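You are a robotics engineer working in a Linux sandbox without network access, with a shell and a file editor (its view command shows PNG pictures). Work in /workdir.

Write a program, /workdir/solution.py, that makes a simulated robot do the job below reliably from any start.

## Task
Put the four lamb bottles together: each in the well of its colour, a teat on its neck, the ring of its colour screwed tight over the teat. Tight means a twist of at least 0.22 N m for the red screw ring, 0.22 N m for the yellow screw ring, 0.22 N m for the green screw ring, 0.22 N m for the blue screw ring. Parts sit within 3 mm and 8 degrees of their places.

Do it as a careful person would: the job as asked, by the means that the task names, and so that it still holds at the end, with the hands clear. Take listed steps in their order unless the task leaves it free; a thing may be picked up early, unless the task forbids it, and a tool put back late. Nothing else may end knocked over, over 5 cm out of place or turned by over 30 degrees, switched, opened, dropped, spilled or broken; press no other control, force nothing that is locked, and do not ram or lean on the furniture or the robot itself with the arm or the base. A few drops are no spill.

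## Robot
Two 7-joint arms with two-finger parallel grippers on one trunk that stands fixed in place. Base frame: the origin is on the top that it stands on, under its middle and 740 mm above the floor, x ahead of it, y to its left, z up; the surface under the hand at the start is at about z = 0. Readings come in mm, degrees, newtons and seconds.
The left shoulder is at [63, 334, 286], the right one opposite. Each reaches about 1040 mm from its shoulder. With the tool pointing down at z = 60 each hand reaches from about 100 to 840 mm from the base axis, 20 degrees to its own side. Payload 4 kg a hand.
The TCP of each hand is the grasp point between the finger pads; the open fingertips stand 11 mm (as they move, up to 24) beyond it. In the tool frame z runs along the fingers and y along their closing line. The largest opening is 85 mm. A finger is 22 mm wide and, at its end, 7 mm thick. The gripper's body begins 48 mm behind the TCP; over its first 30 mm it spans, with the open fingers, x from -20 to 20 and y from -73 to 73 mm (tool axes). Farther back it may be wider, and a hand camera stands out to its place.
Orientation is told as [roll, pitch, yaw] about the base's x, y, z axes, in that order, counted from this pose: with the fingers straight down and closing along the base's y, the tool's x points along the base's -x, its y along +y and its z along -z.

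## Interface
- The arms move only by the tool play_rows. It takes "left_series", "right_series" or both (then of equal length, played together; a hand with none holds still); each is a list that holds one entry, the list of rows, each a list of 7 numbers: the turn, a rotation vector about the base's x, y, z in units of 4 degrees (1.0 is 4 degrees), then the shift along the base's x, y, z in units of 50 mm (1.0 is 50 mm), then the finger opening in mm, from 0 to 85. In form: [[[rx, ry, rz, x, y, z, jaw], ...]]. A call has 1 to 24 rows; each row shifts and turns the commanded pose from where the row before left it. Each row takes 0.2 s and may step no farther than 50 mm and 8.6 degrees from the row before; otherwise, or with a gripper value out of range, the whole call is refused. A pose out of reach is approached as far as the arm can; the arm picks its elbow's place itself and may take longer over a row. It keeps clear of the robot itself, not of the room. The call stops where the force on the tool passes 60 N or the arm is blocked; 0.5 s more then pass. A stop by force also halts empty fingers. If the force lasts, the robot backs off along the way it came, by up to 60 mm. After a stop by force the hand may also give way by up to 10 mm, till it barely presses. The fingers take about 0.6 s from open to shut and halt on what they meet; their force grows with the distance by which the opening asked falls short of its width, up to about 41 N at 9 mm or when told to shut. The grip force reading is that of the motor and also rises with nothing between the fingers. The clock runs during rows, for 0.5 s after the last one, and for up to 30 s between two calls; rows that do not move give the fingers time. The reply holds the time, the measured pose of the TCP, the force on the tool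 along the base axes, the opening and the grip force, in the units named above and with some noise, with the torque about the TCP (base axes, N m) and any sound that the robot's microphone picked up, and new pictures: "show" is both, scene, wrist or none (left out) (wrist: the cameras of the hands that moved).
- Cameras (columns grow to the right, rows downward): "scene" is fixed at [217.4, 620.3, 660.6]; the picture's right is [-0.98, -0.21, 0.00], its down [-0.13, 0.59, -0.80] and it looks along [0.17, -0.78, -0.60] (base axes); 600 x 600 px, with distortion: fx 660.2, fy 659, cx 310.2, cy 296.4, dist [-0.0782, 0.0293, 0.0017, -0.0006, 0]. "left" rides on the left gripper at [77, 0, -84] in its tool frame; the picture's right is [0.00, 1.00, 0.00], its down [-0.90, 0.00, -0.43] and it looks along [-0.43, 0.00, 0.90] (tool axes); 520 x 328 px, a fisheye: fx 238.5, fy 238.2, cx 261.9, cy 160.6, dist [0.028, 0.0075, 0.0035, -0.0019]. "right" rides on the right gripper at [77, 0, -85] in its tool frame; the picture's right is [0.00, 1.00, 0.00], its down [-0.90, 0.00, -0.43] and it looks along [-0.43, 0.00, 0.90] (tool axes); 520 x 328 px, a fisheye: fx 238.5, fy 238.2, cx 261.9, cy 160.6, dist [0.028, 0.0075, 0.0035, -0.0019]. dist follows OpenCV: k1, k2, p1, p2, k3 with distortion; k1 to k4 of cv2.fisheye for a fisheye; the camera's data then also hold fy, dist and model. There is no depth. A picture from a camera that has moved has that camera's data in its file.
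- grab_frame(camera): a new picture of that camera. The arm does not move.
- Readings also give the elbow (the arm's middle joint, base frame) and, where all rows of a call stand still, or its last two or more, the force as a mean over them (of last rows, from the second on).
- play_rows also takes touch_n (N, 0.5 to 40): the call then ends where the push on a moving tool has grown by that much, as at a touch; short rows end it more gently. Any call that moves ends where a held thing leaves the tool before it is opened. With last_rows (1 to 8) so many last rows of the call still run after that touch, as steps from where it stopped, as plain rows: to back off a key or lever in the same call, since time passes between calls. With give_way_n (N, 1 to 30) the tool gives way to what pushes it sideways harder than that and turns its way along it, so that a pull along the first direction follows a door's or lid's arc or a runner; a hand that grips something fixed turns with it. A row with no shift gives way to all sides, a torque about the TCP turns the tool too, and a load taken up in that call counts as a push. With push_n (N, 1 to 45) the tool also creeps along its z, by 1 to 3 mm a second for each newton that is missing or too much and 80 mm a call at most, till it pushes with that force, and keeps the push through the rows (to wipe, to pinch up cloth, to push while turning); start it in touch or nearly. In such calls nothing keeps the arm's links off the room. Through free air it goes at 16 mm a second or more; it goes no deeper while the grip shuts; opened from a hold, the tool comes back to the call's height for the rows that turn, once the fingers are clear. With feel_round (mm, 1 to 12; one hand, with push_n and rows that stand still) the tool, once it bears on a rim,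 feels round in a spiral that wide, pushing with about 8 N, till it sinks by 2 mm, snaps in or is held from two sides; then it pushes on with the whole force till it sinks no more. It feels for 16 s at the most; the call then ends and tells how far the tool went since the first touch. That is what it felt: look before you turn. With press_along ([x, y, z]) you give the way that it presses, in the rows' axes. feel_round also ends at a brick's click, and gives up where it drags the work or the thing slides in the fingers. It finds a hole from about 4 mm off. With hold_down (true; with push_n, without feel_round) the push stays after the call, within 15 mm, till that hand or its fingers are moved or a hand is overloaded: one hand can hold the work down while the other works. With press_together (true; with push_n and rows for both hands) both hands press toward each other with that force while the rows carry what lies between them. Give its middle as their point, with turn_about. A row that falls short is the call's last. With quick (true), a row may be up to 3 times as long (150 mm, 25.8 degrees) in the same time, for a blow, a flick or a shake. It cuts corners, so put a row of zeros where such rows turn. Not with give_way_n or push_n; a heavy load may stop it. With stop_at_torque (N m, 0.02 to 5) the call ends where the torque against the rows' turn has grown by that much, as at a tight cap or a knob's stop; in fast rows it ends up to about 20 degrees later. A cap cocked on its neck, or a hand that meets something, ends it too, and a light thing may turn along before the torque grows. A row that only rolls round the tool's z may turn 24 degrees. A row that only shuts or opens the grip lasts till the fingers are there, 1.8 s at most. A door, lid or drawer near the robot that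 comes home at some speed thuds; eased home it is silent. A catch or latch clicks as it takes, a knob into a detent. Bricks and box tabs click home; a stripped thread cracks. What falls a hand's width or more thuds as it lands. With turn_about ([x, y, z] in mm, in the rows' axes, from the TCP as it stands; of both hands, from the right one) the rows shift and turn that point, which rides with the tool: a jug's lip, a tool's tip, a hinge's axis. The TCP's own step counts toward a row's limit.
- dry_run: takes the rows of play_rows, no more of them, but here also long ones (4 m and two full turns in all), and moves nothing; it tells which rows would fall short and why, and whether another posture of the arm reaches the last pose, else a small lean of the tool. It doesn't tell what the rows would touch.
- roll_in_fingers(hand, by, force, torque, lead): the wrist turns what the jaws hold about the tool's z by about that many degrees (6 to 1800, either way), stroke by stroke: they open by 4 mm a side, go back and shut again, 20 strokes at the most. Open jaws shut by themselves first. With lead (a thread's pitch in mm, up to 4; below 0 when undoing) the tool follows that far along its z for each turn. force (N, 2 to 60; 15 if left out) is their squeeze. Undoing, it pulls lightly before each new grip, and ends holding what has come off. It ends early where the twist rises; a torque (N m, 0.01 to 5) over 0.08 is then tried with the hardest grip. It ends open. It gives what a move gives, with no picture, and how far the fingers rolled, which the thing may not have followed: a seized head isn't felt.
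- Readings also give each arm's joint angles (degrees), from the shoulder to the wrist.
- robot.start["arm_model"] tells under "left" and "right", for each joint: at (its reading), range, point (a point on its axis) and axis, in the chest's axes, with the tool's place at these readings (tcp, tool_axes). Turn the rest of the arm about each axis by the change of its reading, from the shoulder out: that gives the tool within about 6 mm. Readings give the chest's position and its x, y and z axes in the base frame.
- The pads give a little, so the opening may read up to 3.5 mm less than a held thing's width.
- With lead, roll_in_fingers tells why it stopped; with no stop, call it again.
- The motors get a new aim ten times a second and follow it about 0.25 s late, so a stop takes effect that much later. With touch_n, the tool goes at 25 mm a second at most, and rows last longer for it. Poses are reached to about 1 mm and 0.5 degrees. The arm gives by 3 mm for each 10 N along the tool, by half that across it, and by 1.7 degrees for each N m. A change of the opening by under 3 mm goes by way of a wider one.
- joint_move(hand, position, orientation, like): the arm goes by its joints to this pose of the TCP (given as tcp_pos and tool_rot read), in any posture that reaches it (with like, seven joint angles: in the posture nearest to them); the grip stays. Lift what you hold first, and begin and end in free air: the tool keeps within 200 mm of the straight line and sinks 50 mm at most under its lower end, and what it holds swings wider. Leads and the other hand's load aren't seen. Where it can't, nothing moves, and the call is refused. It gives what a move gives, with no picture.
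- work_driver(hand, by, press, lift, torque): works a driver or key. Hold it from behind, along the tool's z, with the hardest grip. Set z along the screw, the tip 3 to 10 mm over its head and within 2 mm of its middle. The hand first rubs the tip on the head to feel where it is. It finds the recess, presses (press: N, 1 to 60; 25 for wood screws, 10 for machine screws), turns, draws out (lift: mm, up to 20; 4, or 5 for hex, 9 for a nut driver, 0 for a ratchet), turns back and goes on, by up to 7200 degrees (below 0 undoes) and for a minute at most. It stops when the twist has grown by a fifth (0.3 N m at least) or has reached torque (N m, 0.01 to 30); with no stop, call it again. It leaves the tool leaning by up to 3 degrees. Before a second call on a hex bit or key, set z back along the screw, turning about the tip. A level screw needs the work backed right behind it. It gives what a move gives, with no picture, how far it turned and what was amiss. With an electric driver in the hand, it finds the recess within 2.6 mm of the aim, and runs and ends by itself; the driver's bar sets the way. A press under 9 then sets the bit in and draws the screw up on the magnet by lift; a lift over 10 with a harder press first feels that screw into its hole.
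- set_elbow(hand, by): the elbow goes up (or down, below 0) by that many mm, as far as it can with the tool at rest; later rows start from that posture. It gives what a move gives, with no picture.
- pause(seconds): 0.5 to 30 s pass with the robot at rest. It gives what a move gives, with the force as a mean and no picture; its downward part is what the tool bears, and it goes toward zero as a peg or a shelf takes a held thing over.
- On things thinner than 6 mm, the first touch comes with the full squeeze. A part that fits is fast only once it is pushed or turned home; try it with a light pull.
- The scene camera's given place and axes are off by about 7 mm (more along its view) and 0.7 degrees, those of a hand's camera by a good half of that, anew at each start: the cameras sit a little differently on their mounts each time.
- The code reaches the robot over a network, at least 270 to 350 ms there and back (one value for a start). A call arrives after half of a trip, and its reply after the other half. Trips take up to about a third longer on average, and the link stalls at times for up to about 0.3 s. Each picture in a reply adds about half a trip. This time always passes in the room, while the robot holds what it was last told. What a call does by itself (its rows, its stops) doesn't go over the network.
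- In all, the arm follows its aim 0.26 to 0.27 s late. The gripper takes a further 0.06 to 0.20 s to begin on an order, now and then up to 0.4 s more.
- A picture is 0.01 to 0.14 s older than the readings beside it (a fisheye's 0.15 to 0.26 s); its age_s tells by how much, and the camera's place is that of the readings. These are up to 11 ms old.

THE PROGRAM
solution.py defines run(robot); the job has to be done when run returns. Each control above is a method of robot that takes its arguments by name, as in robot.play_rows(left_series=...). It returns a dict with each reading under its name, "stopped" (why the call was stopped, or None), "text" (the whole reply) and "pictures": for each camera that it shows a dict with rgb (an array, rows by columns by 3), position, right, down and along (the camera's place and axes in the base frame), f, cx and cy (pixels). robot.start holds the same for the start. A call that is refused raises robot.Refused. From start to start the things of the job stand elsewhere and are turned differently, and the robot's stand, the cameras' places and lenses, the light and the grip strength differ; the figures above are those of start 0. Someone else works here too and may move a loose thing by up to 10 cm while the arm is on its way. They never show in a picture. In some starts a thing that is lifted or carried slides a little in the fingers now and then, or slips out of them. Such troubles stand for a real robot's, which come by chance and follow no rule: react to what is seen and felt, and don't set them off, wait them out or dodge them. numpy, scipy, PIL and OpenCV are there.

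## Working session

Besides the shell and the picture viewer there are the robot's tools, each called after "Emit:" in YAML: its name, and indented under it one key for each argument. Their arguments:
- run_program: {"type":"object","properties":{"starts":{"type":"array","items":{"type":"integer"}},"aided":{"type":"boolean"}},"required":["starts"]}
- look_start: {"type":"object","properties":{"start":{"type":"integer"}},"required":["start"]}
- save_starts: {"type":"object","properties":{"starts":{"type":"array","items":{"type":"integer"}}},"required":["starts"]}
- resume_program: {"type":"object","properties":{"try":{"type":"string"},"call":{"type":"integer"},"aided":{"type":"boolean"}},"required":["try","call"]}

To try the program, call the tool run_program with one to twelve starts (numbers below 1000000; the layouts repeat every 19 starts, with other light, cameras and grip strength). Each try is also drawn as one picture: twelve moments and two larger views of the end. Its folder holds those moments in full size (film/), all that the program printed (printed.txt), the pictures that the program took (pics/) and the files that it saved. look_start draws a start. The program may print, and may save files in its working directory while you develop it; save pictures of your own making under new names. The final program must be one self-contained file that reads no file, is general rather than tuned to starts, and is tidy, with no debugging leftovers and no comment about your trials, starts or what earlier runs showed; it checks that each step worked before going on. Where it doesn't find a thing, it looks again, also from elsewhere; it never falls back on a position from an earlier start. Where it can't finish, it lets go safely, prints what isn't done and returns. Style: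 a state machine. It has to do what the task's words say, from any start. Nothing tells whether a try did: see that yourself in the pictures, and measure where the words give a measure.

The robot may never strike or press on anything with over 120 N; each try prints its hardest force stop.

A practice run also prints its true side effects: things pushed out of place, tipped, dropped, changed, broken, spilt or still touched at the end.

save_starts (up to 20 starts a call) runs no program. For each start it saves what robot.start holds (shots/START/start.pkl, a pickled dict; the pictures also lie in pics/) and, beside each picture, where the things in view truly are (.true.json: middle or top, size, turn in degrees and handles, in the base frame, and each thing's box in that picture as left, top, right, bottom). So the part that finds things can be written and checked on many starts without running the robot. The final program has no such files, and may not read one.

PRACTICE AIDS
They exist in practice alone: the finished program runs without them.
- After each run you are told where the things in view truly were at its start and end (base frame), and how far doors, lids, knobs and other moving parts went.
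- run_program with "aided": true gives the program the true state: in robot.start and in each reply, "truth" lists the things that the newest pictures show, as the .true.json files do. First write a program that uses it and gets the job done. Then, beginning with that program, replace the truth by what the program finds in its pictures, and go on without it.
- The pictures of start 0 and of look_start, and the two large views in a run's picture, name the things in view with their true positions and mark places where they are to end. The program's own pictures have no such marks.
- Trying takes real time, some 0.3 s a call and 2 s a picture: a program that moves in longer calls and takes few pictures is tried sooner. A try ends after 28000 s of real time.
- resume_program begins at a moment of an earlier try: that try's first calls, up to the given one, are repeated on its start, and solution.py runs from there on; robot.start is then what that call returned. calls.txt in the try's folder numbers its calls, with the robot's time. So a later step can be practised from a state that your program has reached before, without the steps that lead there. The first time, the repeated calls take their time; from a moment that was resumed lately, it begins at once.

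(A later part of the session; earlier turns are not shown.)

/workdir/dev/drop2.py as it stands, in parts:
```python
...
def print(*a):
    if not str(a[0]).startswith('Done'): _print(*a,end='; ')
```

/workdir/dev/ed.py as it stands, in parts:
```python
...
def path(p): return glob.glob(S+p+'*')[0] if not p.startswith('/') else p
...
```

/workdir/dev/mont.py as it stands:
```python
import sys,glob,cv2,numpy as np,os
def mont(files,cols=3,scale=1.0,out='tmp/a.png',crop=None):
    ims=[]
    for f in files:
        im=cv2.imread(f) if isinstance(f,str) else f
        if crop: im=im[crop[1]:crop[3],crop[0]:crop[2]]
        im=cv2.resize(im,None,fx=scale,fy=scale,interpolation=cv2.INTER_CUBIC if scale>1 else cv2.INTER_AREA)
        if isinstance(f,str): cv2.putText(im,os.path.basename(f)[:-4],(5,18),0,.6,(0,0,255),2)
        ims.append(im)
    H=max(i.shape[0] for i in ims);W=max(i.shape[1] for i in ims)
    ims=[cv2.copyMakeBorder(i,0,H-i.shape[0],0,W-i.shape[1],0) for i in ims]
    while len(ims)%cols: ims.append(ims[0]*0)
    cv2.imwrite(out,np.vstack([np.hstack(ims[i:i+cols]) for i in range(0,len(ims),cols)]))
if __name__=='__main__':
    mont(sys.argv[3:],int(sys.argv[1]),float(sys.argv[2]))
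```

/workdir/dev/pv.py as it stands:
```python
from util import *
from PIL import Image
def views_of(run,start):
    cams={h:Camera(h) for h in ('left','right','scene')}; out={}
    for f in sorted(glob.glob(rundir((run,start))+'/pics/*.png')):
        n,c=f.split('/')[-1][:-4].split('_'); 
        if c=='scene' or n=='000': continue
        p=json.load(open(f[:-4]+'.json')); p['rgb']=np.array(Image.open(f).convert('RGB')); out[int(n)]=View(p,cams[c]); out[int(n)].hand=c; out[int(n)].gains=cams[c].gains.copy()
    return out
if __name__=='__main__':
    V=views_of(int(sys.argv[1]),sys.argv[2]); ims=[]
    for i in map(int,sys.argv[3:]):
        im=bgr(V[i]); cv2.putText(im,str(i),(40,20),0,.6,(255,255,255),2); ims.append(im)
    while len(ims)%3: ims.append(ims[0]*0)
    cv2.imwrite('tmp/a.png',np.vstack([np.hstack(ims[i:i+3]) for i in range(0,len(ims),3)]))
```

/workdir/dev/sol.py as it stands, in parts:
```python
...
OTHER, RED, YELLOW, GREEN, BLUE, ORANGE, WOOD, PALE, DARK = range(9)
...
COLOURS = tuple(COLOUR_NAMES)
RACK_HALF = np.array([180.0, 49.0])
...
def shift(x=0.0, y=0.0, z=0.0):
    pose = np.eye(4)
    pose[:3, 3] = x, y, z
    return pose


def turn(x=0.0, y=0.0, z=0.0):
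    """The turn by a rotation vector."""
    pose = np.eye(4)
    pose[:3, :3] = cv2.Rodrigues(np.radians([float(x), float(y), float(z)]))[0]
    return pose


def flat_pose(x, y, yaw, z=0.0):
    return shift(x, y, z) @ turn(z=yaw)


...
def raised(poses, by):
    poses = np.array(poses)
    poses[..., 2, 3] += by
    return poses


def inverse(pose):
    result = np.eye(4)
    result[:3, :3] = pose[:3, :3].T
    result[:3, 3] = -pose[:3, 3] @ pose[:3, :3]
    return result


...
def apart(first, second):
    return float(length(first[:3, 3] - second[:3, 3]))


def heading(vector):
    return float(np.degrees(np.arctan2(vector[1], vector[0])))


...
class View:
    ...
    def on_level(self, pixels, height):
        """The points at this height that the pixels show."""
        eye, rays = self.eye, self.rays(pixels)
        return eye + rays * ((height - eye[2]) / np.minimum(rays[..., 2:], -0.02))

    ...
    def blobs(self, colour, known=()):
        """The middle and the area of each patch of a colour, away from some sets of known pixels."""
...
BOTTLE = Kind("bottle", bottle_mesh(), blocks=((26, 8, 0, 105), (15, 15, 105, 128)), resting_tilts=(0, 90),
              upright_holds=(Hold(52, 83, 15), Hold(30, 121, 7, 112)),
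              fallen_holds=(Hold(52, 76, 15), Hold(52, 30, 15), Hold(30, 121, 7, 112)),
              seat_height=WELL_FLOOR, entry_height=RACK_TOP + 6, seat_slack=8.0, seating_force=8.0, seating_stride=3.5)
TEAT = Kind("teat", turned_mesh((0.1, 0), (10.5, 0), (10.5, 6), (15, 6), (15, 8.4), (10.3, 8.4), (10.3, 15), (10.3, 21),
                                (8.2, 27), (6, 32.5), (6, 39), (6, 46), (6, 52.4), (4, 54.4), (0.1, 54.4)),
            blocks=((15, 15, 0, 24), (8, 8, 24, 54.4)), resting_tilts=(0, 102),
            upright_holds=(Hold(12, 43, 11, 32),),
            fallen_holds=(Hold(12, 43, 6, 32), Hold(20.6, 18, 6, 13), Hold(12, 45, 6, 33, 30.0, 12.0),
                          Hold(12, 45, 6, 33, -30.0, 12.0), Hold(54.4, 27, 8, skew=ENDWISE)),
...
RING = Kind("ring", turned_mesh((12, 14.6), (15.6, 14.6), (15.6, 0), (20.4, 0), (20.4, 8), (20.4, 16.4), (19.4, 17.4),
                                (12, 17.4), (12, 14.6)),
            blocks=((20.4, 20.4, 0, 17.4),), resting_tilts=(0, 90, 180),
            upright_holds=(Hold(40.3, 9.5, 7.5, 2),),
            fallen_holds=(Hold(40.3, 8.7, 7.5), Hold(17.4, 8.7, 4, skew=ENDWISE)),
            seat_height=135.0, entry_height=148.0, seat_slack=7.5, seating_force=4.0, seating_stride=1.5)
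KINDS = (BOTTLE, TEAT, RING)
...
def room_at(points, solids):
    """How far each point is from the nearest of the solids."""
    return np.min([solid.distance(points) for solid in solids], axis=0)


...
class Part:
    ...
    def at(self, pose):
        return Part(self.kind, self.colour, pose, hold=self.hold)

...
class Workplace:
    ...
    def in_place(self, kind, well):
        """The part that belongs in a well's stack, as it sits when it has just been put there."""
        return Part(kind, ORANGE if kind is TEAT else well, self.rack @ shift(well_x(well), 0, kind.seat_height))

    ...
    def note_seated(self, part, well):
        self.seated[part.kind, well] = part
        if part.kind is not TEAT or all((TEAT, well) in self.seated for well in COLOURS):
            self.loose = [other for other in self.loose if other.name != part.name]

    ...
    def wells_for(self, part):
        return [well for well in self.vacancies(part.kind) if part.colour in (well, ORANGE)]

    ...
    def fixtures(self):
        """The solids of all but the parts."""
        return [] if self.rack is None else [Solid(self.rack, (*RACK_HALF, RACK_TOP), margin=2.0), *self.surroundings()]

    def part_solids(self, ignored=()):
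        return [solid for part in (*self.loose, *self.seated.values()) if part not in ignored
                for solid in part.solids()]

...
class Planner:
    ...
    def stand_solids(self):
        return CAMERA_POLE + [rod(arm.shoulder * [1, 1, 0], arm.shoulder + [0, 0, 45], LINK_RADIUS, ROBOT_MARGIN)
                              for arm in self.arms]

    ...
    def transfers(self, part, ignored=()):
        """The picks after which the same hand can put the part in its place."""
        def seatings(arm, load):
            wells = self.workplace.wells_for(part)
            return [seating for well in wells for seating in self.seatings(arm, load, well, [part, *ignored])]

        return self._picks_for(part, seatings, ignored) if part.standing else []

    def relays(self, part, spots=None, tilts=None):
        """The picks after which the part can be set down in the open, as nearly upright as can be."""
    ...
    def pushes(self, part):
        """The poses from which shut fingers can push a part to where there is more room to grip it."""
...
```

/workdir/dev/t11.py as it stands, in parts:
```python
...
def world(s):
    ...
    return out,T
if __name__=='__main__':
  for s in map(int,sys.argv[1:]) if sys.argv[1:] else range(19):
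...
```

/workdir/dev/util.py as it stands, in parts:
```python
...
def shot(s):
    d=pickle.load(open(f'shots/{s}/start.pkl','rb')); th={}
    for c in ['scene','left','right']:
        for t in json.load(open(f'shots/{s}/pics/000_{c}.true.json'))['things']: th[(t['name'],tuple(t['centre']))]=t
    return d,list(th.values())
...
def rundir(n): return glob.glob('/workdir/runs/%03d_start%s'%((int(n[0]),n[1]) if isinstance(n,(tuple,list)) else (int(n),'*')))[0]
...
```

Emit:
run_program:
  starts: [62,63,64,65,66,67,68,69,70,71]

```text
start 62: the program ran to its end; ended at 771 s after 345 calls; force stops 0; side effects: none; picture: runs/025_start62/film.png
truly, at the start (base frame, mm): red bottle middle [526.0, -530.0, 64.0], turned -3.0 degrees; rubber teat middle [262.0, -360.0, 27.0], turned 36.0 degrees; yellow bottle middle [764.0, -578.0, 64.0], turned -4.0 degrees; rubber teat middle [286.0, -152.0, 27.0], turned -154.0 degrees; green bottle middle [648.0, -627.0, 64.0], turned 125.0 degrees; rubber teat middle [471.0, -22.0, 27.0], turned -109.0 degrees; blue bottle middle [717.0, -493.0, 64.0], turned 114.0 degrees; rubber teat middle [334.0, -371.0, 27.0], turned 91.0 degrees; red screw ring middle [235.0, -271.0, 9.0], turned 10.0 degrees; yellow screw ring middle [387.0, 42.0, 9.0], turned -105.0 degrees; green screw ring middle [69.0, -175.0, 9.0], turned -133.0 degrees; blue screw ring middle [486.0, -117.0, 9.0], turned 106.0 degrees; bottle leaflet middle [235.0, -577.0, 133.0], turned 143.0 degrees; scrap tray middle [735.0, -764.0, 15.0], turned 135.0 degrees
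truly, at the end (base frame, mm): red bottle middle [539.0, -419.0, 74.0], turned 42.0 degrees; rubber teat middle [538.0, -419.0, 159.0], turned 94.0 degrees; yellow bottle middle [477.0, -356.0, 74.0], turned -49.0 degrees; rubber teat middle [351.0, -232.0, 159.0], turned -158.0 degrees; green bottle middle [414.0, -294.0, 74.0], turned 131.0 degrees; rubber teat middle [415.0, -294.0, 159.0], turned -130.0 degrees; blue bottle middle [352.0, -232.0, 74.0], turned 132.0 degrees; rubber teat middle [476.0, -356.0, 159.0], turned 104.0 degrees; red screw ring middle [539.0, -419.0, 134.0], turned -135.0 degrees; yellow screw ring middle [477.0, -356.0, 134.0], turned 149.0 degrees; green screw ring middle [414.0, -294.0, 134.0], turned -66.0 degrees; blue screw ring middle [352.0, -232.0, 134.0], turned 109.0 degrees; bottle leaflet middle [235.0, -577.0, 133.0], turned 143.0 degrees
Done at the red well, with a twist of 0.33 N m.
Done at the yellow well, with a twist of 0.50 N m.
Done at the green well, with a twist of 0.30 N m.
Done at the blue well, with a twist of 0.34 N m.

start 63: the program ran to its end; ended at 770 s after 347 calls; force stops 0; side effects: none; picture: runs/025_start63/film.png
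truly, at the start (base frame, mm): red bottle middle [348.0, -57.0, 64.0], turned 33.0 degrees; rubber teat middle [116.0, -3.0, 27.0], turned 32.0 degrees; yellow bottle middle [302.0, 163.0, 64.0], turned -60.0 degrees; rubber teat middle [257.0, -283.0, 27.0], turned 139.0 degrees; green bottle middle [224.0, 357.0, 64.0], turned 87.0 degrees; rubber teat middle [158.0, -352.0, 27.0], turned -24.0 degrees; blue bottle middle [129.0, 189.0, 64.0], turned -20.0 degrees; rubber teat middle [354.0, -250.0, 27.0], turned -93.0 degrees; red screw ring middle [320.0, -310.0, 9.0], turned 72.0 degrees; yellow screw ring middle [229.0, -356.0, 9.0], turned 126.0 degrees; green screw ring middle [363.0, -140.0, 9.0], turned 100.0 degrees; blue screw ring middle [164.0, -64.0, 9.0], turned -1.0 degrees; bottle leaflet middle [528.0, -27.0, 133.0], turned -96.0 degrees
truly, at the end (base frame, mm): red bottle middle [265.0, 77.0, 74.0], turned -3.0 degrees; rubber teat middle [264.0, -11.0, 159.0], turned 22.0 degrees; yellow bottle middle [265.0, -11.0, 74.0], turned -94.0 degrees; rubber teat middle [264.0, -99.0, 159.0], turned 120.0 degrees; green bottle middle [265.0, -99.0, 74.0], turned -4.0 degrees; rubber teat middle [265.0, 77.0, 159.0], turned -75.0 degrees; blue bottle middle [265.0, -187.0, 74.0], turned -94.0 degrees; rubber teat middle [264.0, -187.0, 159.0], turned -53.0 degrees; red screw ring middle [265.0, 77.0, 134.0], turned 137.0 degrees; yellow screw ring middle [265.0, -11.0, 134.0], turned -163.0 degrees; green screw ring middle [265.0, -99.0, 134.0], turned 87.0 degrees; blue screw ring middle [265.0, -187.0, 134.0], turned 32.0 degrees; new cartridge middle [265.0, 575.0, 40.0], turned -90.0 degrees; clogged cartridge middle [400.0, 595.0, 40.0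], turned -90.0 degrees; scrap tray middle [370.0, 460.0, 15.0], turned -90.0 degrees
Done at the red well, with a twist of 0.32 N m.
Done at the yellow well, with a twist of 0.35 N m.
Done at the green well, with a twist of 0.44 N m.
Done at the blue well, with a twist of 0.30 N m.

start 64: the program ran to its end; ended at 806 s after 353 calls; force stops 0; side effects: none; picture: runs/025_start64/film.png
truly, at the start (base frame, mm): red bottle middle [349.0, 195.0, 64.0], turned -97.0 degrees; rubber teat middle [444.0, -136.0, 27.0], turned -46.0 degrees; yellow bottle middle [143.0, 40.0, 64.0], turned 45.0 degrees; rubber teat middle [217.0, -344.0, 27.0], turned -137.0 degrees; green bottle middle [437.0, 262.0, 64.0], turned 80.0 degrees; rubber teat middle [358.0, -106.0, 27.0], turned 148.0 degrees; blue bottle middle [79.0, 212.0, 64.0], turned -134.0 degrees; rubber teat middle [132.0, -388.0, 27.0], turned 158.0 degrees; red screw ring middle [90.0, -186.0, 9.0], turned -8.0 degrees; yellow screw ring middle [171.0, -113.0, 9.0], turned 128.0 degrees; green screw ring middle [394.0, 61.0, 9.0], turned 156.0 degrees; blue screw ring middle [154.0, -226.0, 9.0], turned -77.0 degrees; bottle leaflet middle [617.0, -104.0, 133.0], turned -85.0 degrees; scrap tray middle [370.0, 460.0, 15.0], turned -90.0 degrees
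truly, at the end (base frame, mm): red bottle middle [265.0, 77.0, 74.0], turned -93.0 degrees; rubber teat middle [266.0, -99.0, 159.0], turned -5.0 degrees; yellow bottle middle [265.0, -11.0, 74.0], turned -3.0 degrees; rubber teat middle [265.0, -187.0, 159.0], turned -109.0 degrees; green bottle middle [265.0, -99.0, 74.0], turned 86.0 degrees; rubber teat middle [264.0, -11.0, 159.0], turned 143.0 degrees; blue bottle middle [265.0, -187.0, 74.0], turned -3.0 degrees; rubber teat middle [264.0, 77.0, 159.0], turned 115.0 degrees; red screw ring middle [265.0, 77.0, 134.0], turned 52.0 degrees; yellow screw ring middle [265.0, -11.0, 134.0], turned 146.0 degrees; green screw ring middle [265.0, -99.0, 134.0], turned 97.0 degrees; blue screw ring middle [265.0, -187.0, 134.0], turned -85.0 degrees; new cartridge middle [265.0, 575.0, 40.0], turned -90.0 degrees; clogged cartridge middle [400.0, 595.0, 40.0], turned -90.0 degrees; scrap tray middle [370.0, 460.0, 15.0], turned -90.0 degrees
Setback: the right hand fell short: stopped in row 3 (right hand): the held thing left the tool; the commanded pose is now the measured one.
Setback: the green bottle needs another grip.
Done at the red well, with a twist of 0.33 N m.
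Done at the yellow well, with a twist of 0.50 N m.
Done at the green well, with a twist of 0.51 N m.
Done at the blue well, with a twist of 0.39 N m.

start 65: the program ran to its end; ended at 1083 s after 436 calls; force stops 0; side effects: none; picture: runs/025_start65/film.png
truly, at the start (base frame, mm): red bottle middle [294.0, 253.0, 64.0], turned -112.0 degrees; rubber teat middle [439.0, -176.0, 27.0], turned 19.0 degrees; yellow bottle middle [91.0, 209.0, 64.0], turned 70.0 degrees; rubber teat middle [466.0, -257.0, 27.0], turned 163.0 degrees; green bottle middle [349.0, 59.0, 64.0], turned 68.0 degrees; rubber teat middle [124.0, -72.0, 27.0], turned 157.0 degrees; blue bottle middle [114.0, 8.0, 64.0], turned 50.0 degrees; rubber teat middle [106.0, -154.0, 27.0], turned -171.0 degrees; red screw ring middle [279.0, -367.0, 9.0], turned 121.0 degrees; yellow screw ring middle [124.0, -220.0, 9.0], turned 44.0 degrees; green screw ring middle [368.0, -38.0, 9.0], turned 25.0 degrees; blue screw ring middle [374.0, -430.0, 9.0], turned 68.0 degrees; bottle leaflet middle [623.0, -160.0, 133.0], turned -91.0 degrees; scrap tray middle [370.0, 410.0, 15.0], turned -90.0 degrees
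truly, at the end (base frame, mm): rubber teat middle [265.0, -149.0, 159.0], turned 4.0 degrees; rubber teat middle [528.0, -300.0, 11.0], turned 167.0 degrees; green bottle middle [265.0, -149.0, 74.0], turned 87.0 degrees; blue bottle middle [266.0, -237.0, 74.0], turned 0.0 degrees; green screw ring middle [265.0, -149.0, 134.0], turned 29.0 degrees; blue screw ring middle [374.0, -430.0, 9.0], turned 68.0 degrees; clogged cartridge middle [400.0, 545.0, 40.0], turned -90.0 degrees
Setback: the green bottle has slipped out of the fingers.
Setback: the green bottle needs another grip.
Setback: joint_move was refused: it found no way there; nothing moved.
Setback: the green bottle needs another grip.
Setback: the rubber teat needs another grip.
Setback: the rubber teat needs another grip.
Setback: the rubber teat had no room for the fingers.
Setback: the rubber teat had no room for the fingers.
Setback: the rubber teat had no room for the fingers.
Done at the red well, with a twist of 0.49 N m.
Done at the yellow well, with a twist of 0.30 N m.
Done at the green well, with a twist of 0.32 N m.
Not done at the blue well: its teat is not in place, its ring is not in place.

start 66: the program ran to its end; ended at 779 s after 335 calls; force stops 0; side effects: none; picture: runs/025_start66/film.png
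truly, at the start (base frame, mm): red bottle middle [424.0, 147.0, 64.0], turned -7.0 degrees; rubber teat middle [97.0, -469.0, 27.0], turned 176.0 degrees; yellow bottle middle [217.0, 209.0, 64.0], turned -86.0 degrees; rubber teat middle [183.0, -83.0, 27.0], turned -29.0 degrees; green bottle middle [418.0, -3.0, 64.0], turned -155.0 degrees; rubber teat middle [283.0, -349.0, 27.0], turned 123.0 degrees; blue bottle middle [89.0, 59.0, 64.0], turned 108.0 degrees; rubber teat middle [439.0, -358.0, 27.0], turned 69.0 degrees; red screw ring middle [269.0, -431.0, 9.0], turned -86.0 degrees; yellow screw ring middle [105.0, -149.0, 9.0], turned -81.0 degrees; green screw ring middle [400.0, -259.0, 9.0], turned -79.0 degrees; blue screw ring middle [408.0, -107.0, 9.0], turned 19.0 degrees; bottle leaflet middle [576.0, -27.0, 133.0], turned -92.0 degrees; scrap tray middle [370.0, 410.0, 15.0], turned -90.0 degrees
truly, at the end (base frame, mm): red bottle middle [265.0, 27.0, 74.0], turned -4.0 degrees; rubber teat middle [264.0, -61.0, 159.0], turned -172.0 degrees; yellow bottle middle [265.0, -61.0, 74.0], turned 177.0 degrees; rubber teat middle [265.0, 26.0, 159.0], turned -18.0 degrees; green bottle middle [265.0, -149.0, 74.0], turned 177.0 degrees; rubber teat middle [265.0, -149.0, 159.0], turned 180.0 degrees; blue bottle middle [265.0, -237.0, 74.0], turned -4.0 degrees; rubber teat middle [265.0, -236.0, 159.0], turned 126.0 degrees; red screw ring middle [265.0, 27.0, 134.0], turned -76.0 degrees; yellow screw ring middle [265.0, -61.0, 134.0], turned -68.0 degrees; green screw ring middle [265.0, -149.0, 134.0], turned -80.0 degrees; blue screw ring middle [265.0, -237.0, 134.0], turned 17.0 degrees; new cartridge middle [265.0, 525.0, 40.0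], turned -90.0 degrees; clogged cartridge middle [400.0, 545.0, 40.0], turned -90.0 degrees
Done at the red well, with a twist of 0.49 N m.
Done at the yellow well, with a twist of 0.37 N m.
Done at the green well, with a twist of 0.44 N m.
Done at the blue well, with a twist of 0.48 N m.

start 67: the program ran to its end; ended at 880 s after 371 calls; force stops 0; side effects: none; picture: runs/025_start67/film.png
truly, at the start (base frame, mm): red bottle middle [174.0, -264.0, 64.0], turned 53.0 degrees; rubber teat middle [353.0, -239.0, 27.0], turned -149.0 degrees; yellow bottle middle [112.0, 47.0, 64.0], turned 61.0 degrees; rubber teat middle [154.0, -606.0, 27.0], turned 127.0 degrees; green bottle middle [144.0, -122.0, 64.0], turned -26.0 degrees; rubber teat middle [136.0, -437.0, 27.0], turned 131.0 degrees; blue bottle middle [475.0, 20.0, 64.0], turned 61.0 degrees; rubber teat middle [157.0, -763.0, 27.0], turned 145.0 degrees; red screw ring middle [169.0, -513.0, 9.0], turned 118.0 degrees; yellow screw ring middle [377.0, -507.0, 9.0], turned 69.0 degrees; green screw ring middle [397.0, -398.0, 9.0], turned 112.0 degrees; blue screw ring middle [310.0, -721.0, 9.0], turned 107.0 degrees; bottle leaflet middle [566.0, -250.0, 133.0], turned -86.0 degrees; folded green t-shirt middle [-195.0, -709.0, 31.0], turned -179.0 degrees; scrap tray middle [370.0, 210.0, 15.0], turned -90.0 degrees; folded green t-shirt middle [-192.0, -700.0, 10.0], turned 179.0 degrees
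truly, at the end (base frame, mm): red bottle middle [265.0, -173.0, 74.0], turned 87.0 degrees; rubber teat middle [265.0, -260.0, 159.0], turned -164.0 degrees; yellow bottle middle [265.0, -261.0, 74.0], turned -2.0 degrees; rubber teat middle [265.0, -349.0, 159.0], turned -118.0 degrees; green bottle middle [265.0, -349.0, 74.0], turned -3.0 degrees; rubber teat middle [265.0, -173.0, 159.0], turned 127.0 degrees; blue bottle middle [265.0, -437.0, 74.0], turned -3.0 degrees; rubber teat middle [266.0, -436.0, 159.0], turned 156.0 degrees; red screw ring middle [265.0, -173.0, 134.0], turned 131.0 degrees; yellow screw ring middle [265.0, -261.0, 134.0], turned 92.0 degrees; green screw ring middle [265.0, -349.0, 134.0], turned 78.0 degrees; blue screw ring middle [265.0, -437.0, 134.0], turned 91.0 degrees; red end cap middle [255.0, 640.0, 11.0], turned -90.0 degrees; new cartridge middle [265.0, 325.0, 40.0], turned -90.0 degrees
Setback: the right hand fell short: stopped in row 4 (right hand): the held thing left the tool; the commanded pose is now the measured one.
Done at the red well, with a twist of 0.60 N m.
Done at the yellow well, with a twist of 0.34 N m.
Done at the green well, with a twist of 0.38 N m.
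Done at the blue well, with a twist of 0.32 N m.

start 68: the program ran to its end; ended at 880 s after 359 calls; force stops 0; side effects: none; picture: runs/025_start68/film.png
truly, at the start (base frame, mm): red bottle middle [103.0, 67.0, 64.0], turned 41.0 degrees; rubber teat middle [346.0, -209.0, 27.0], turned 159.0 degrees; yellow bottle middle [325.0, 86.0, 64.0], turned -98.0 degrees; rubber teat middle [243.0, -312.0, 27.0], turned -65.0 degrees; green bottle middle [264.0, 340.0, 64.0], turned 37.0 degrees; rubber teat middle [339.0, -39.0, 27.0], turned -92.0 degrees; blue bottle middle [288.0, 178.0, 64.0], turned 165.0 degrees; rubber teat middle [102.0, -128.0, 27.0], turned 85.0 degrees; red screw ring middle [72.0, -445.0, 9.0], turned 23.0 degrees; yellow screw ring middle [336.0, -101.0, 9.0], turned -125.0 degrees; green screw ring middle [359.0, -318.0, 9.0], turned -101.0 degrees; blue screw ring middle [-48.0, -247.0, 9.0], turned -102.0 degrees; bottle leaflet middle [502.0, 21.0, 133.0], turned -95.0 degrees
truly, at the end (base frame, mm): red bottle middle [215.0, 77.0, 74.0], turned -3.0 degrees; rubber teat middle [216.0, -186.0, 159.0], turned 158.0 degrees; yellow bottle middle [215.0, -11.0, 74.0], turned -3.0 degrees; rubber teat middle [216.0, 76.0, 159.0], turned -114.0 degrees; green bottle middle [215.0, -99.0, 74.0], turned -3.0 degrees; rubber teat middle [215.0, -11.0, 159.0], turned -97.0 degrees; blue bottle middle [215.0, -187.0, 74.0], turned 87.0 degrees; rubber teat middle [215.0, -99.0, 159.0], turned 81.0 degrees; red screw ring middle [215.0, 77.0, 134.0], turned 9.0 degrees; yellow screw ring middle [215.0, -11.0, 134.0], turned -150.0 degrees; green screw ring middle [215.0, -99.0, 134.0], turned -70.0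 degrees; blue screw ring middle [215.0, -187.0, 134.0], turned -90.0 degrees; new cartridge middle [215.0, 575.0, 40.0], turned -90.0 degrees; clogged cartridge middle [350.0, 595.0, 40.0], turned -90.0 degrees; scrap tray middle [320.0, 460.0, 15.0], turned -90.0 degrees
Setback: the blue ring is not where it was seen.
Setback: there is no free way for the right arm.
Setback: there is no free way for the right arm.
Setback: there is no free way for the right arm.
Setback: the blue ring had no room for the fingers.
Done at the red well, with a twist of 0.41 N m.
Done at the yellow well, with a twist of 0.36 N m.
Done at the green well, with a twist of 0.32 N m.
Done at the blue well, with a twist of 0.34 N m.

start 69: the program ran to its end; ended at 830 s after 347 calls; force stops 0; side effects: none; picture: runs/025_start69/film.png
truly, at the start (base frame, mm): red bottle middle [69.0, -195.0, 64.0], turned -16.0 degrees; rubber teat middle [68.0, -640.0, 27.0], turned 43.0 degrees; yellow bottle middle [368.0, -179.0, 64.0], turned 155.0 degrees; rubber teat middle [252.0, -578.0, 27.0], turned -101.0 degrees; green bottle middle [205.0, -81.0, 64.0], turned 28.0 degrees; rubber teat middle [185.0, -586.0, 27.0], turned 166.0 degrees; blue bottle middle [361.0, -22.0, 64.0], turned 48.0 degrees; rubber teat middle [395.0, -607.0, 27.0], turned -64.0 degrees; red screw ring middle [353.0, -450.0, 9.0], turned 117.0 degrees; yellow screw ring middle [376.0, -281.0, 9.0], turned 109.0 degrees; green screw ring middle [349.0, -370.0, 9.0], turned 11.0 degrees; blue screw ring middle [307.0, -694.0, 9.0], turned 114.0 degrees; bottle leaflet middle [547.0, -368.0, 133.0], turned -95.0 degrees; scrap tray middle [320.0, 160.0, 15.0], turned -90.0 degrees
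truly, at the end (base frame, mm): red bottle middle [215.0, -223.0, 74.0], turned -4.0 degrees; rubber teat middle [215.0, -311.0, 159.0], turned 84.0 degrees; yellow bottle middle [215.0, -311.0, 74.0], turned 87.0 degrees; rubber teat middle [216.0, -399.0, 159.0], turned -43.0 degrees; green bottle middle [215.0, -399.0, 74.0], turned -3.0 degrees; rubber teat middle [215.0, -223.0, 159.0], turned -108.0 degrees; blue bottle middle [215.0, -487.0, 74.0], turned -4.0 degrees; rubber teat middle [215.0, -487.0, 159.0], turned -47.0 degrees; red screw ring middle [215.0, -223.0, 134.0], turned 104.0 degrees; yellow screw ring middle [215.0, -311.0, 134.0], turned 96.0 degrees; green screw ring middle [215.0, -399.0, 134.0], turned -32.0 degrees; blue screw ring middle [215.0, -487.0, 134.0], turned 96.0 degrees; steel screen middle [320.0, 595.0, 62.0], turned -90.0 degrees; blue filter bell middle [330.0, 715.0, 74.0], turned -90.0 degrees
Done at the red well, with a twist of 0.43 N m.
Done at the yellow well, with a twist of 0.35 N m.
Done at the green well, with a twist of 0.38 N m.
Done at the blue well, with a twist of 0.43 N m.

start 70: the program ran to its end; ended at 805 s after 359 calls; force stops 0; side effects: none; picture: runs/025_start70/film.png
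truly, at the start (base frame, mm): red bottle middle [304.0, 231.0, 64.0], turned 84.0 degrees; rubber teat middle [127.0, -238.0, 27.0], turned -78.0 degrees; yellow bottle middle [414.0, 16.0, 64.0], turned 45.0 degrees; rubber teat middle [394.0, -415.0, 27.0], turned -154.0 degrees; green bottle middle [283.0, 331.0, 64.0], turned 135.0 degrees; rubber teat middle [164.0, -15.0, 27.0], turned 179.0 degrees; blue bottle middle [105.0, 186.0, 64.0], turned -104.0 degrees; rubber teat middle [141.0, -185.0, 27.0], turned 179.0 degrees; red screw ring middle [395.0, -477.0, 9.0], turned 162.0 degrees; yellow screw ring middle [385.0, -175.0, 9.0], turned 138.0 degrees; green screw ring middle [213.0, -393.0, 9.0], turned -158.0 degrees; blue screw ring middle [343.0, -269.0, 9.0], turned 32.0 degrees; bottle leaflet middle [582.0, -139.0, 133.0], turned -92.0 degrees; scrap tray middle [370.0, 460.0, 15.0], turned -90.0 degrees
truly, at the end (base frame, mm): red bottle middle [265.0, 77.0, 74.0], turned 87.0 degrees; rubber teat middle [265.0, 76.0, 159.0], turned -14.0 degrees; yellow bottle middle [265.0, -11.0, 74.0], turned 87.0 degrees; rubber teat middle [265.0, -187.0, 159.0], turned -162.0 degrees; green bottle middle [265.0, -99.0, 74.0], turned 87.0 degrees; rubber teat middle [265.0, -99.0, 159.0], turned 174.0 degrees; blue bottle middle [265.0, -187.0, 74.0], turned 176.0 degrees; rubber teat middle [265.0, -12.0, 159.0], turned 176.0 degrees; red screw ring middle [265.0, 77.0, 134.0], turned -51.0 degrees; yellow screw ring middle [265.0, -11.0, 134.0], turned 124.0 degrees; green screw ring middle [265.0, -99.0, 134.0], turned 174.0 degrees; blue screw ring middle [265.0, -187.0, 134.0], turned 30.0 degrees; new cartridge middle [265.0, 575.0, 40.0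], turned -90.0 degrees; clogged cartridge middle [400.0, 595.0, 40.0], turned -90.0 degrees; scrap tray middle [370.0, 460.0, 15.0], turned -90.0 degrees
Setback: the rubber teat is not where it was seen.
Setback: the rubber teat is not where it was seen.
Setback: play_rows was refused: row 2 steps farther than a row can; nothing moved.
Done at the red well, with a twist of 0.53 N m.
Done at the yellow well, with a twist of 0.54 N m.
Done at the green well, with a twist of 0.39 N m.
Done at the blue well, with a twist of 0.41 N m.

start 71: the program ran to its end; ended at 735 s after 329 calls; force stops 0; side effects: none; picture: runs/025_start71/film.png
truly, at the start (base frame, mm): red bottle middle [764.0, 503.0, 64.0], turned 154.0 degrees; rubber teat middle [206.0, 249.0, 27.0], turned -180.0 degrees; yellow bottle middle [535.0, 586.0, 64.0], turned 41.0 degrees; rubber teat middle [279.0, 445.0, 27.0], turned 20.0 degrees; green bottle middle [727.0, 588.0, 64.0], turned 92.0 degrees; rubber teat middle [387.0, 72.0, 27.0], turned 161.0 degrees; blue bottle middle [617.0, 790.0, 64.0], turned -157.0 degrees; rubber teat middle [564.0, 318.0, 27.0], turned -156.0 degrees; red screw ring middle [408.0, 188.0, 9.0], turned 27.0 degrees; yellow screw ring middle [406.0, -23.0, 9.0], turned 37.0 degrees; green screw ring middle [235.0, 135.0, 9.0], turned 87.0 degrees; blue screw ring middle [471.0, 238.0, 9.0], turned -44.0 degrees; bottle leaflet middle [671.0, 154.0, 133.0], turned -135.0 degrees
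truly, at the end (base frame, mm): red bottle middle [560.0, 468.0, 74.0], turned 132.0 degrees; rubber teat middle [559.0, 468.0, 159.0], turned -63.0 degrees; yellow bottle middle [498.0, 406.0, 74.0], turned 42.0 degrees; rubber teat middle [435.0, 344.0, 159.0], turned -40.0 degrees; green bottle middle [435.0, 344.0, 74.0], turned 132.0 degrees; rubber teat middle [374.0, 282.0, 159.0], turned 159.0 degrees; blue bottle middle [374.0, 281.0, 74.0], turned -138.0 degrees; rubber teat middle [497.0, 406.0, 159.0], turned -143.0 degrees; red screw ring middle [560.0, 468.0, 134.0], turned 88.0 degrees; yellow screw ring middle [498.0, 406.0, 134.0], turned 21.0 degrees; green screw ring middle [435.0, 344.0, 134.0], turned 92.0 degrees; blue screw ring middle [374.0, 281.0, 134.0], turned -42.0 degrees
Done at the red well, with a twist of 0.35 N m.
Done at the yellow well, with a twist of 0.40 N m.
Done at the green well, with a twist of 0.42 N m.
Done at the blue well, with a twist of 0.35 N m.
```

```bash
cd /workdir
ls runs/025_start65/pics | grep png | tr '\n' ' ' | sed 's/.png//g; s/_right/r/g; s/_left/l/g'; cat > dev/t27.py <<'P'
from pv import *
V=views_of(25,65); keep=[]
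for i,v in V.items():
    o=[tuple(v.on_level(m,12.)[:2].round().astype(int).tolist()) for m,a in v.blobs(ORANGE) if a>40]
    o=[x for x in o if 400<x[0]<700 and -500<x[1]<-200]
    if o: keep.append(f'{i}{o}')
print(' '.join(keep))
P
echo; python3 dev/t27.py
```

```text
000l 000r 000_scene 002_scene 003l 004r 008l 011l 014l 020r 023r 026r 028r 031r 035r 041r 045r 047r 050r 057r 059r 063r 065r 068r 075r 078r 080r 082r 085r 089r 092r 094r 097r 103r 107r 111r 113r 115r 121r 126r 129r 131r 136r 139r 150r 156l 159l 162l 164l 167l 172l 176l 178l 182l 186l 188l 190l 194l 200l 203l 206l 208l 210l 216l 220l 223l 225l 227l 235l 237l 240l 244l 246l 249l 257l 259l 262l 265l 267l 269l 275l 287r 289r 299r 301r 305r 308r 310r 313r 318r 353r 357r 358r 361r 363r 366r 371r 401r 408l 412l 414l 417l 422l 456l 459l 461l 463l 465l 468l 470l 472l 483l 486l 
3[(469, -267)] 4[(464, -251)] 8[(471, -263)] 14[(462, -258)] 20[(474, -258)] 23[(480, -274)] 35[(472, -266)] 47[(461, -236)] 50[(477, -271)] 57[(481, -275)] 59[(469, -266)] 65[(474, -275)] 82[(504, -231)] 85[(509, -221)] 126[(520, -211), (612, -232)] 129[(477, -266), (478, -259), (507, -238)] 139[(497, -253)] 159[(497, -215)] 162[(497, -213)] 164[(497, -218)] 167[(504, -227)] 172[(501, -226)] 176[(507, -219)] 178[(499, -227)] 190[(493, -221)] 194[(493, -221)] 200[(493, -220)] 220[(506, -228), (612, -318), (613, -277)] 223[(503, -227), (670, -361), (673, -309)] 225[(505, -228), (611, -277), (663, -216)] 227[(502, -228)] 235[(505, -229)] 237[(501, -221)] 240[(499, -222), (629, -295)] 244[(499, -218)] 246[(632, -235), (499, -222), (625, -282)] 257[(498, -220)] 269[(502, -231)] 275[(502, -232)] 287[(519, -254)] 289[(517, -265)] 299[(524, -302)] 301[(528, -296)] 313[(535, -303)] 318[(535, -303)] 401[(535, -310)] 417[(513, -294)] 422[(513, -294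)] 463[(517, -304)] 465[(524, -293)] 468[(520, -299)] 470[(513, -295)] 472[(525, -299)] 483[(530, -304)] 486[(526, -310)]
```

```bash
cd /workdir && python3 dev/pv.py 25 65 65 68 75 78 82 85 287 299 465 && python3 -c "
from PIL import Image
a=Image.open('tmp/a.png'); print(a.size)"
```

```text
(1560, 984)
```

View /workdir/tmp/a.png

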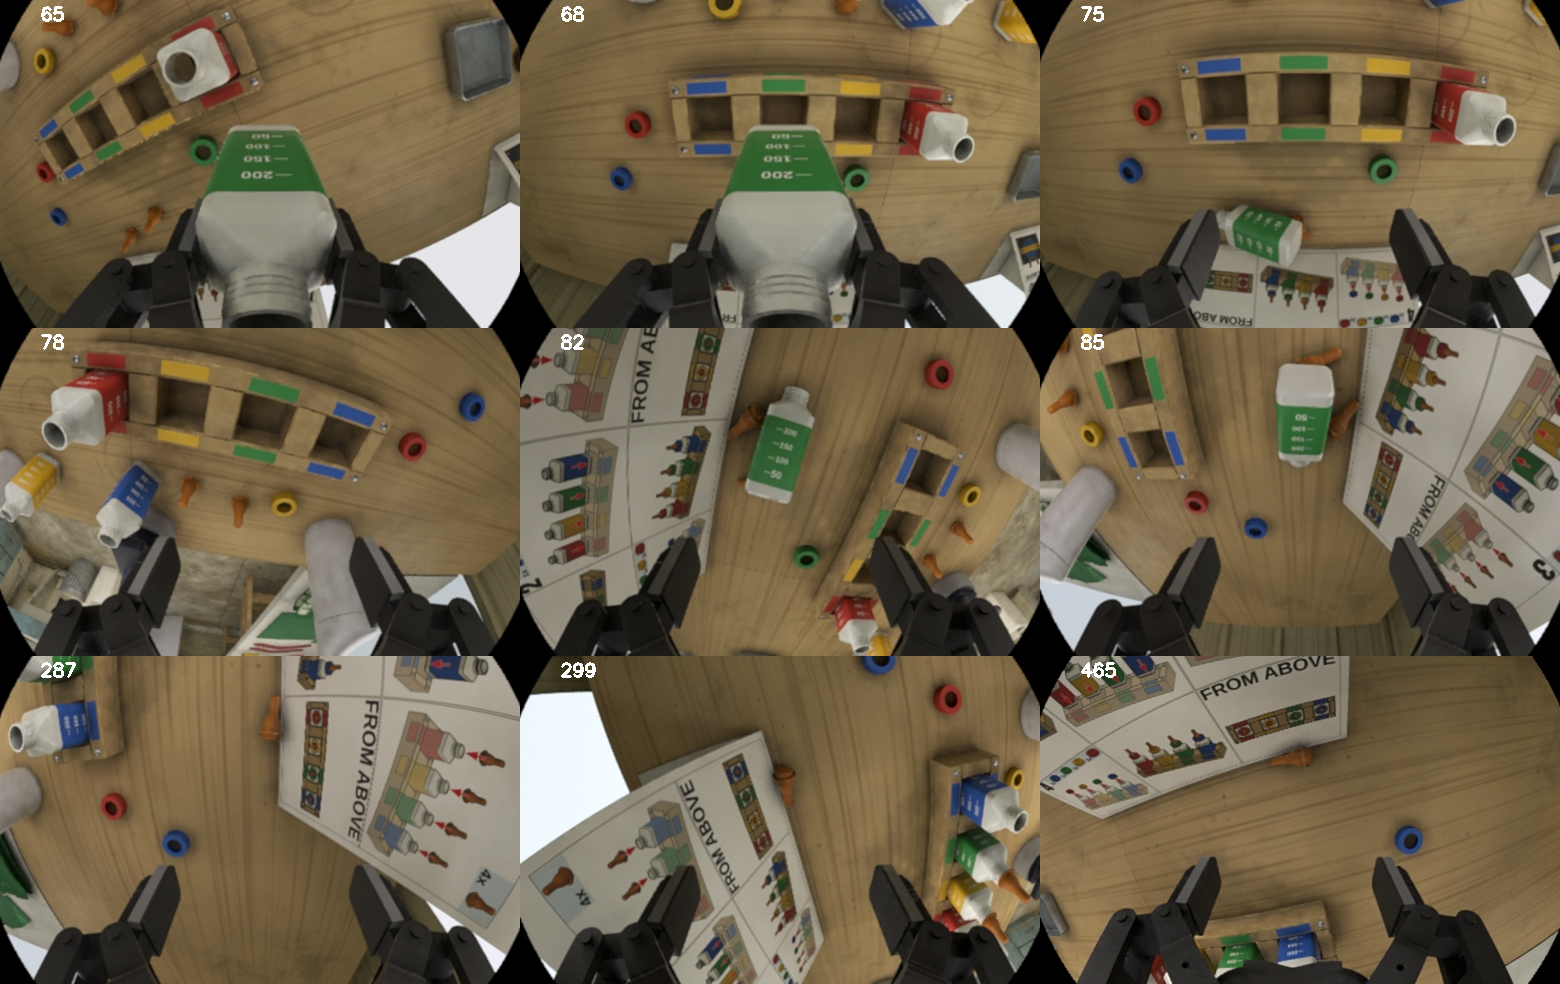

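```bash
cd /workdir && cat > dev/t28.py <<'P'
from t11 import *
# parts lying right against the leaflet or the rack
def case(s,kind,tilt,where,rng):
    W,P,arms=world(s)
    for k in KINDS[:KINDS.index(kind)]:
        for w in COLOURS: W.note_seated(W.in_place(k,w),w)
    mine=[p for p in W.loose if p.kind is kind]; rng.shuffle(mine)
    for p in mine[:-1]: w=W.wells_for(p)[0]; W.loose.remove(p); W.note_seated(W.in_place(kind,w),w)
    p=mine[-1]; W.loose.remove(p)
    while True:
        if where=='leaflet': F=W.leaflets[0]@shift(rng.uniform(-200,200))
        else: F=W.rack@turn(z=180*rng.integers(2))@shift(rng.uniform(-170,170),-RACK_HALF[1])
        yaw=rng.choice([0,180,rng.random()*360])+rng.normal(0,8)
        for d in np.arange(0,90,1.):
            q=p.at(F@flat_pose(0,-d,yaw)@turn(y=tilt)@shift(z=-kind.height/2)); q=q.at(raised(q.pose,-q.bottom))
            if room_at(q.points,W.fixtures()).min()>0: break
        if room_at(q.points,W.part_solids()+P.stand_solids()).min()>0: break
    W.loose.append(q); return W,P,q
if __name__=='__main__':
  rng=np.random.default_rng(int(sys.argv[1])); res=Counter(); worst=0
  for s in map(int,sys.argv[2:]):
    for where in ('leaflet','rack'):
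      for kind,tilt in ((BOTTLE,90),(TEAT,102),(RING,90),(RING,180),(RING,0)):
        W,P,q=case(s,kind,tilt,where,rng); t=time.time()
        r='pick' if P.transfers(q) or P.relays(q) else 'push' if P.pushes(q) else 'NONE'
        worst=max(worst,time.time()-t); res[where,kind.name,tilt,r]+=1
  for k in sorted({k[:3] for k in res}): print(k,[res[(*k,r)] for r in ('pick','push','NONE')])
  print(worst)
P
(timeout 560 python3 dev/t28.py 1 0 2 4 6 8 10 12 14 > tmp/o1.txt 2>&1 &) ; python3 - <<'P'
import sys; sys.path.insert(0,'dev')
from util import *
for run,starts in ((18,range(38,50)),(23,(21,22,26,28,30,33,34,35))):
  for s in starts:
    L=[l for l in open(rundir((run,s))+'/trace.txt') if l.startswith('  rack')][-1]
    v=list(map(float,re.findall(r'-?\d+\.?\d*(?:e-?\d+)?',L))); est=[flat_pose(*v[i:i+3]) for i in range(15,len(v),3)]
    t=[t for t in shot(s%19)[1] if t['name']=='bottle leaflet'][0]; T=flat_pose(*t['centre'][:2],t['yaw'])@shift(y=-96)
    e=min(est,key=lambda e:apart(e,T)); D=inverse(T)@e; print(s,D[:2,3].round().astype(int),round(heading(D[:,0]),1),end='; ')
print(t)
P
sleep 330; cat tmp/o1.txt
```

```text
38 [ 1 -1] 0.7; 39 [-3  0] -0.9; 40 [1 1] -0.1; 41 [3 1] -0.1; 42 [ 4 -2] -0.1; 43 [ 0 -1] 0.5; 44 [ 2 -1] 0.1; 45 [-1 -2] 0.6; 46 [-1 -1] -0.1; 47 [ 0 -3] -0.1; 48 [-1 -1] -0.0; 49 [ 2 -1] 0.9; 21 [-1 -2] -0.2; 22 [-2  0] 0.4; 26 [3 2] 0.6; 28 [1 0] 0.9; 30 [-1 -1] 0.5; 33 [1 0] 0.6; 34 [ 2 -3] -0.1; 35 [ 2 -1] 0.3; {'name': 'bottle leaflet', 'centre': [259.0, -587.0, 133.0], 'size': [420.0, 193.0, 265.0], 'yaw': 139.0, 'tilt': 0, 'foot_top_z': [0.0, 265.0], 'box': [-9, -102, 468, 145]}
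('leaflet', 'bottle', 90) [0, 8, 0]
('leaflet', 'ring', 0) [8, 0, 0]
('leaflet', 'ring', 90) [6, 2, 0]
('leaflet', 'ring', 180) [8, 0, 0]
('leaflet', 'teat', 102) [4, 4, 0]
('rack', 'bottle', 90) [2, 6, 0]
('rack', 'ring', 0) [8, 0, 0]
('rack', 'ring', 90) [3, 4, 1]
('rack', 'ring', 180) [6, 0, 2]
('rack', 'teat', 102) [4, 4, 0]
4.58360481262207
```

```bash
cd /workdir && awk '{printf "%s%s", ($4=="grab_frame" ? " G"$1" " : $4=="joint_move" ? "j" : "p"), ($2-t<0.75 && $4=="play_rows" ? "!" : ""); t=$2}' runs/025_start70/calls.txt | tail -c 520; echo; ls runs/025_start70/pics | grep png | tr '\n' ' ' | sed 's/.png//g; s/_right/r/g; s/_left/l/g' | tail -c 170
```

```text
 pjj G82 pp G85 p G87 jj G90 pppp G95 j G97 pp G100 p G102 j G104 pppp G109 jpjjj G115 pp G118 p G120 jj G123 pppp G128 pj G131 jjpj G136 jpjjj G142 pj G145 pj G148 pp G151 p G153 jj G156 ppp G160 pppp G165 pjj G169 pp G172 p G174 jj G177 pppp G182 jpppppppppppppppppppppppppppp G212 jj G215 pp G218 p G220 jj G223 pppp G228 jppppppppppppppppppppppppppp G257 jjpj G262 pp G265 p G267 jj G270 pppp G275 jpppppppppppppppppppppppppp G303 jjjj G308 pp G311 p G313 jj G316 pppp G321 jpppppppppppppppjjpppppppppppppppp G356 jj
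160l 166r 173l 176l 180l 183l 185l 189l 193l 199l 203l 206l 208l 212l 217l 250l 253l 256l 259l 262l 267l 299l 304r 307r 309r 313r 318r 348r 354l 357l 359l 362l 367l 405l 6:- fingers slip on ring at 0.3-0.45 Nm w/ grip reading 22
```

```bash
cd /workdir && cat > solution.py <<'P'
def run(robot):
    def go(*rows):
        try: robot.play_rows(left_series=[[list(r)+[85] for r in rows]]); return 'ok'
        except robot.Refused as e: return 'NO'
    for d in (.3,.6,.9,1.1,1.5,2.1,3.1,5.1,10,30):
        print('shift',d,go([0,0,5.5,d/50,0,0],[0,0,-5.5,-d/50,0,0]),go([0,0,5.5,0,0,d/50],[0,0,-5.5,0,0,-d/50]),end='; ')
    t=0
    for tilt in (.2,.4,.6,.9,1.2,1.6,2,2.5,3,4,6,9,12,15,22):
        go([0,(tilt-t)/4,0,0,0,0]); t=tilt
        print('tilt',tilt,[go([0,0,a/4,0,0,0],[0,0,-a/4,0,0,0]) for a in (22,15,10)],end='; ')
P
```

```text
(no output)
```

Emit:
run_program:
  starts: [0]
  aided: true

```text
start 0: the program ran to its end; ended at 89 s after 80 calls; force stops 0; side effects: none; picture: runs/026_start0/film.png
truly, at the start (base frame, mm): red bottle middle [413.0, -45.0, 64.0], turned -77.0 degrees; rubber teat middle [413.0, -133.0, 27.0], turned 61.0 degrees; yellow bottle middle [133.0, 25.0, 64.0], turned -98.0 degrees; rubber teat middle [433.0, -385.0, 27.0], turned -82.0 degrees; green bottle middle [326.0, 213.0, 64.0], turned -129.0 degrees; rubber teat middle [244.0, -410.0, 27.0], turned 179.0 degrees; blue bottle middle [412.0, 54.0, 64.0], turned -79.0 degrees; rubber teat middle [142.0, -326.0, 27.0], turned 175.0 degrees; red screw ring middle [351.0, -307.0, 9.0], turned -141.0 degrees; yellow screw ring middle [365.0, -402.0, 9.0], turned 108.0 degrees; green screw ring middle [167.0, -404.0, 9.0], turned -136.0 degrees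; blue screw ring middle [61.0, -128.0, 9.0], turned -151.0 degrees; bottle leaflet middle [602.0, -126.0, 133.0], turned -99.0 degrees
truly, at the end (base frame, mm): red bottle middle [413.0, -45.0, 64.0], turned -77.0 degrees; rubber teat middle [413.0, -133.0, 27.0], turned 61.0 degrees; yellow bottle middle [133.0, 25.0, 64.0], turned -98.0 degrees; rubber teat middle [433.0, -385.0, 27.0], turned -82.0 degrees; green bottle middle [326.0, 213.0, 64.0], turned -129.0 degrees; rubber teat middle [244.0, -410.0, 27.0], turned 179.0 degrees; blue bottle middle [412.0, 54.0, 64.0], turned -79.0 degrees; rubber teat middle [142.0, -326.0, 27.0], turned 175.0 degrees; red screw ring middle [351.0, -307.0, 9.0], turned -141.0 degrees; yellow screw ring middle [365.0, -402.0, 9.0], turned 108.0 degrees; green screw ring middle [167.0, -404.0, 9.0], turned -136.0 degrees; blue screw ring middle [61.0, -128.0, 9.0], turned -151.0 degrees; bottle leaflet middle [602.0, -126.0, 133.0], turned -99.0 degrees
shift 0.3 ok ok; shift 0.6 ok ok; shift 0.9 ok ok; shift 1.1 ok ok; shift 1.5 ok ok; shift 2.1 NO NO; shift 3.1 NO NO; shift 5.1 NO NO; shift 10 NO NO; shift 30 NO NO; tilt 0.2 ['ok', 'ok', 'ok']; tilt 0.4 ['ok', 'ok', 'ok']; tilt 0.6 ['ok', 'ok', 'ok']; tilt 0.9 ['ok', 'ok', 'ok']; tilt 1.2 ['ok', 'ok', 'ok']; tilt 1.6 ['ok', 'ok', 'ok']; tilt 2 ['ok', 'ok', 'ok']; tilt 2.5 ['ok', 'ok', 'ok']; tilt 3 ['ok', 'ok', 'ok']; tilt 4 ['ok', 'ok', 'ok']; tilt 6 ['ok', 'ok', 'ok']; tilt 9 ['ok', 'ok', 'ok']; tilt 12 ['ok', 'ok', 'ok']; tilt 15 ['NO', 'NO', 'NO']; tilt 22 ['NO', 'NO', 'NO'];
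```

```bash
cd /workdir && cp tmp/final_025.py solution.py
```

```text
(no output)
```

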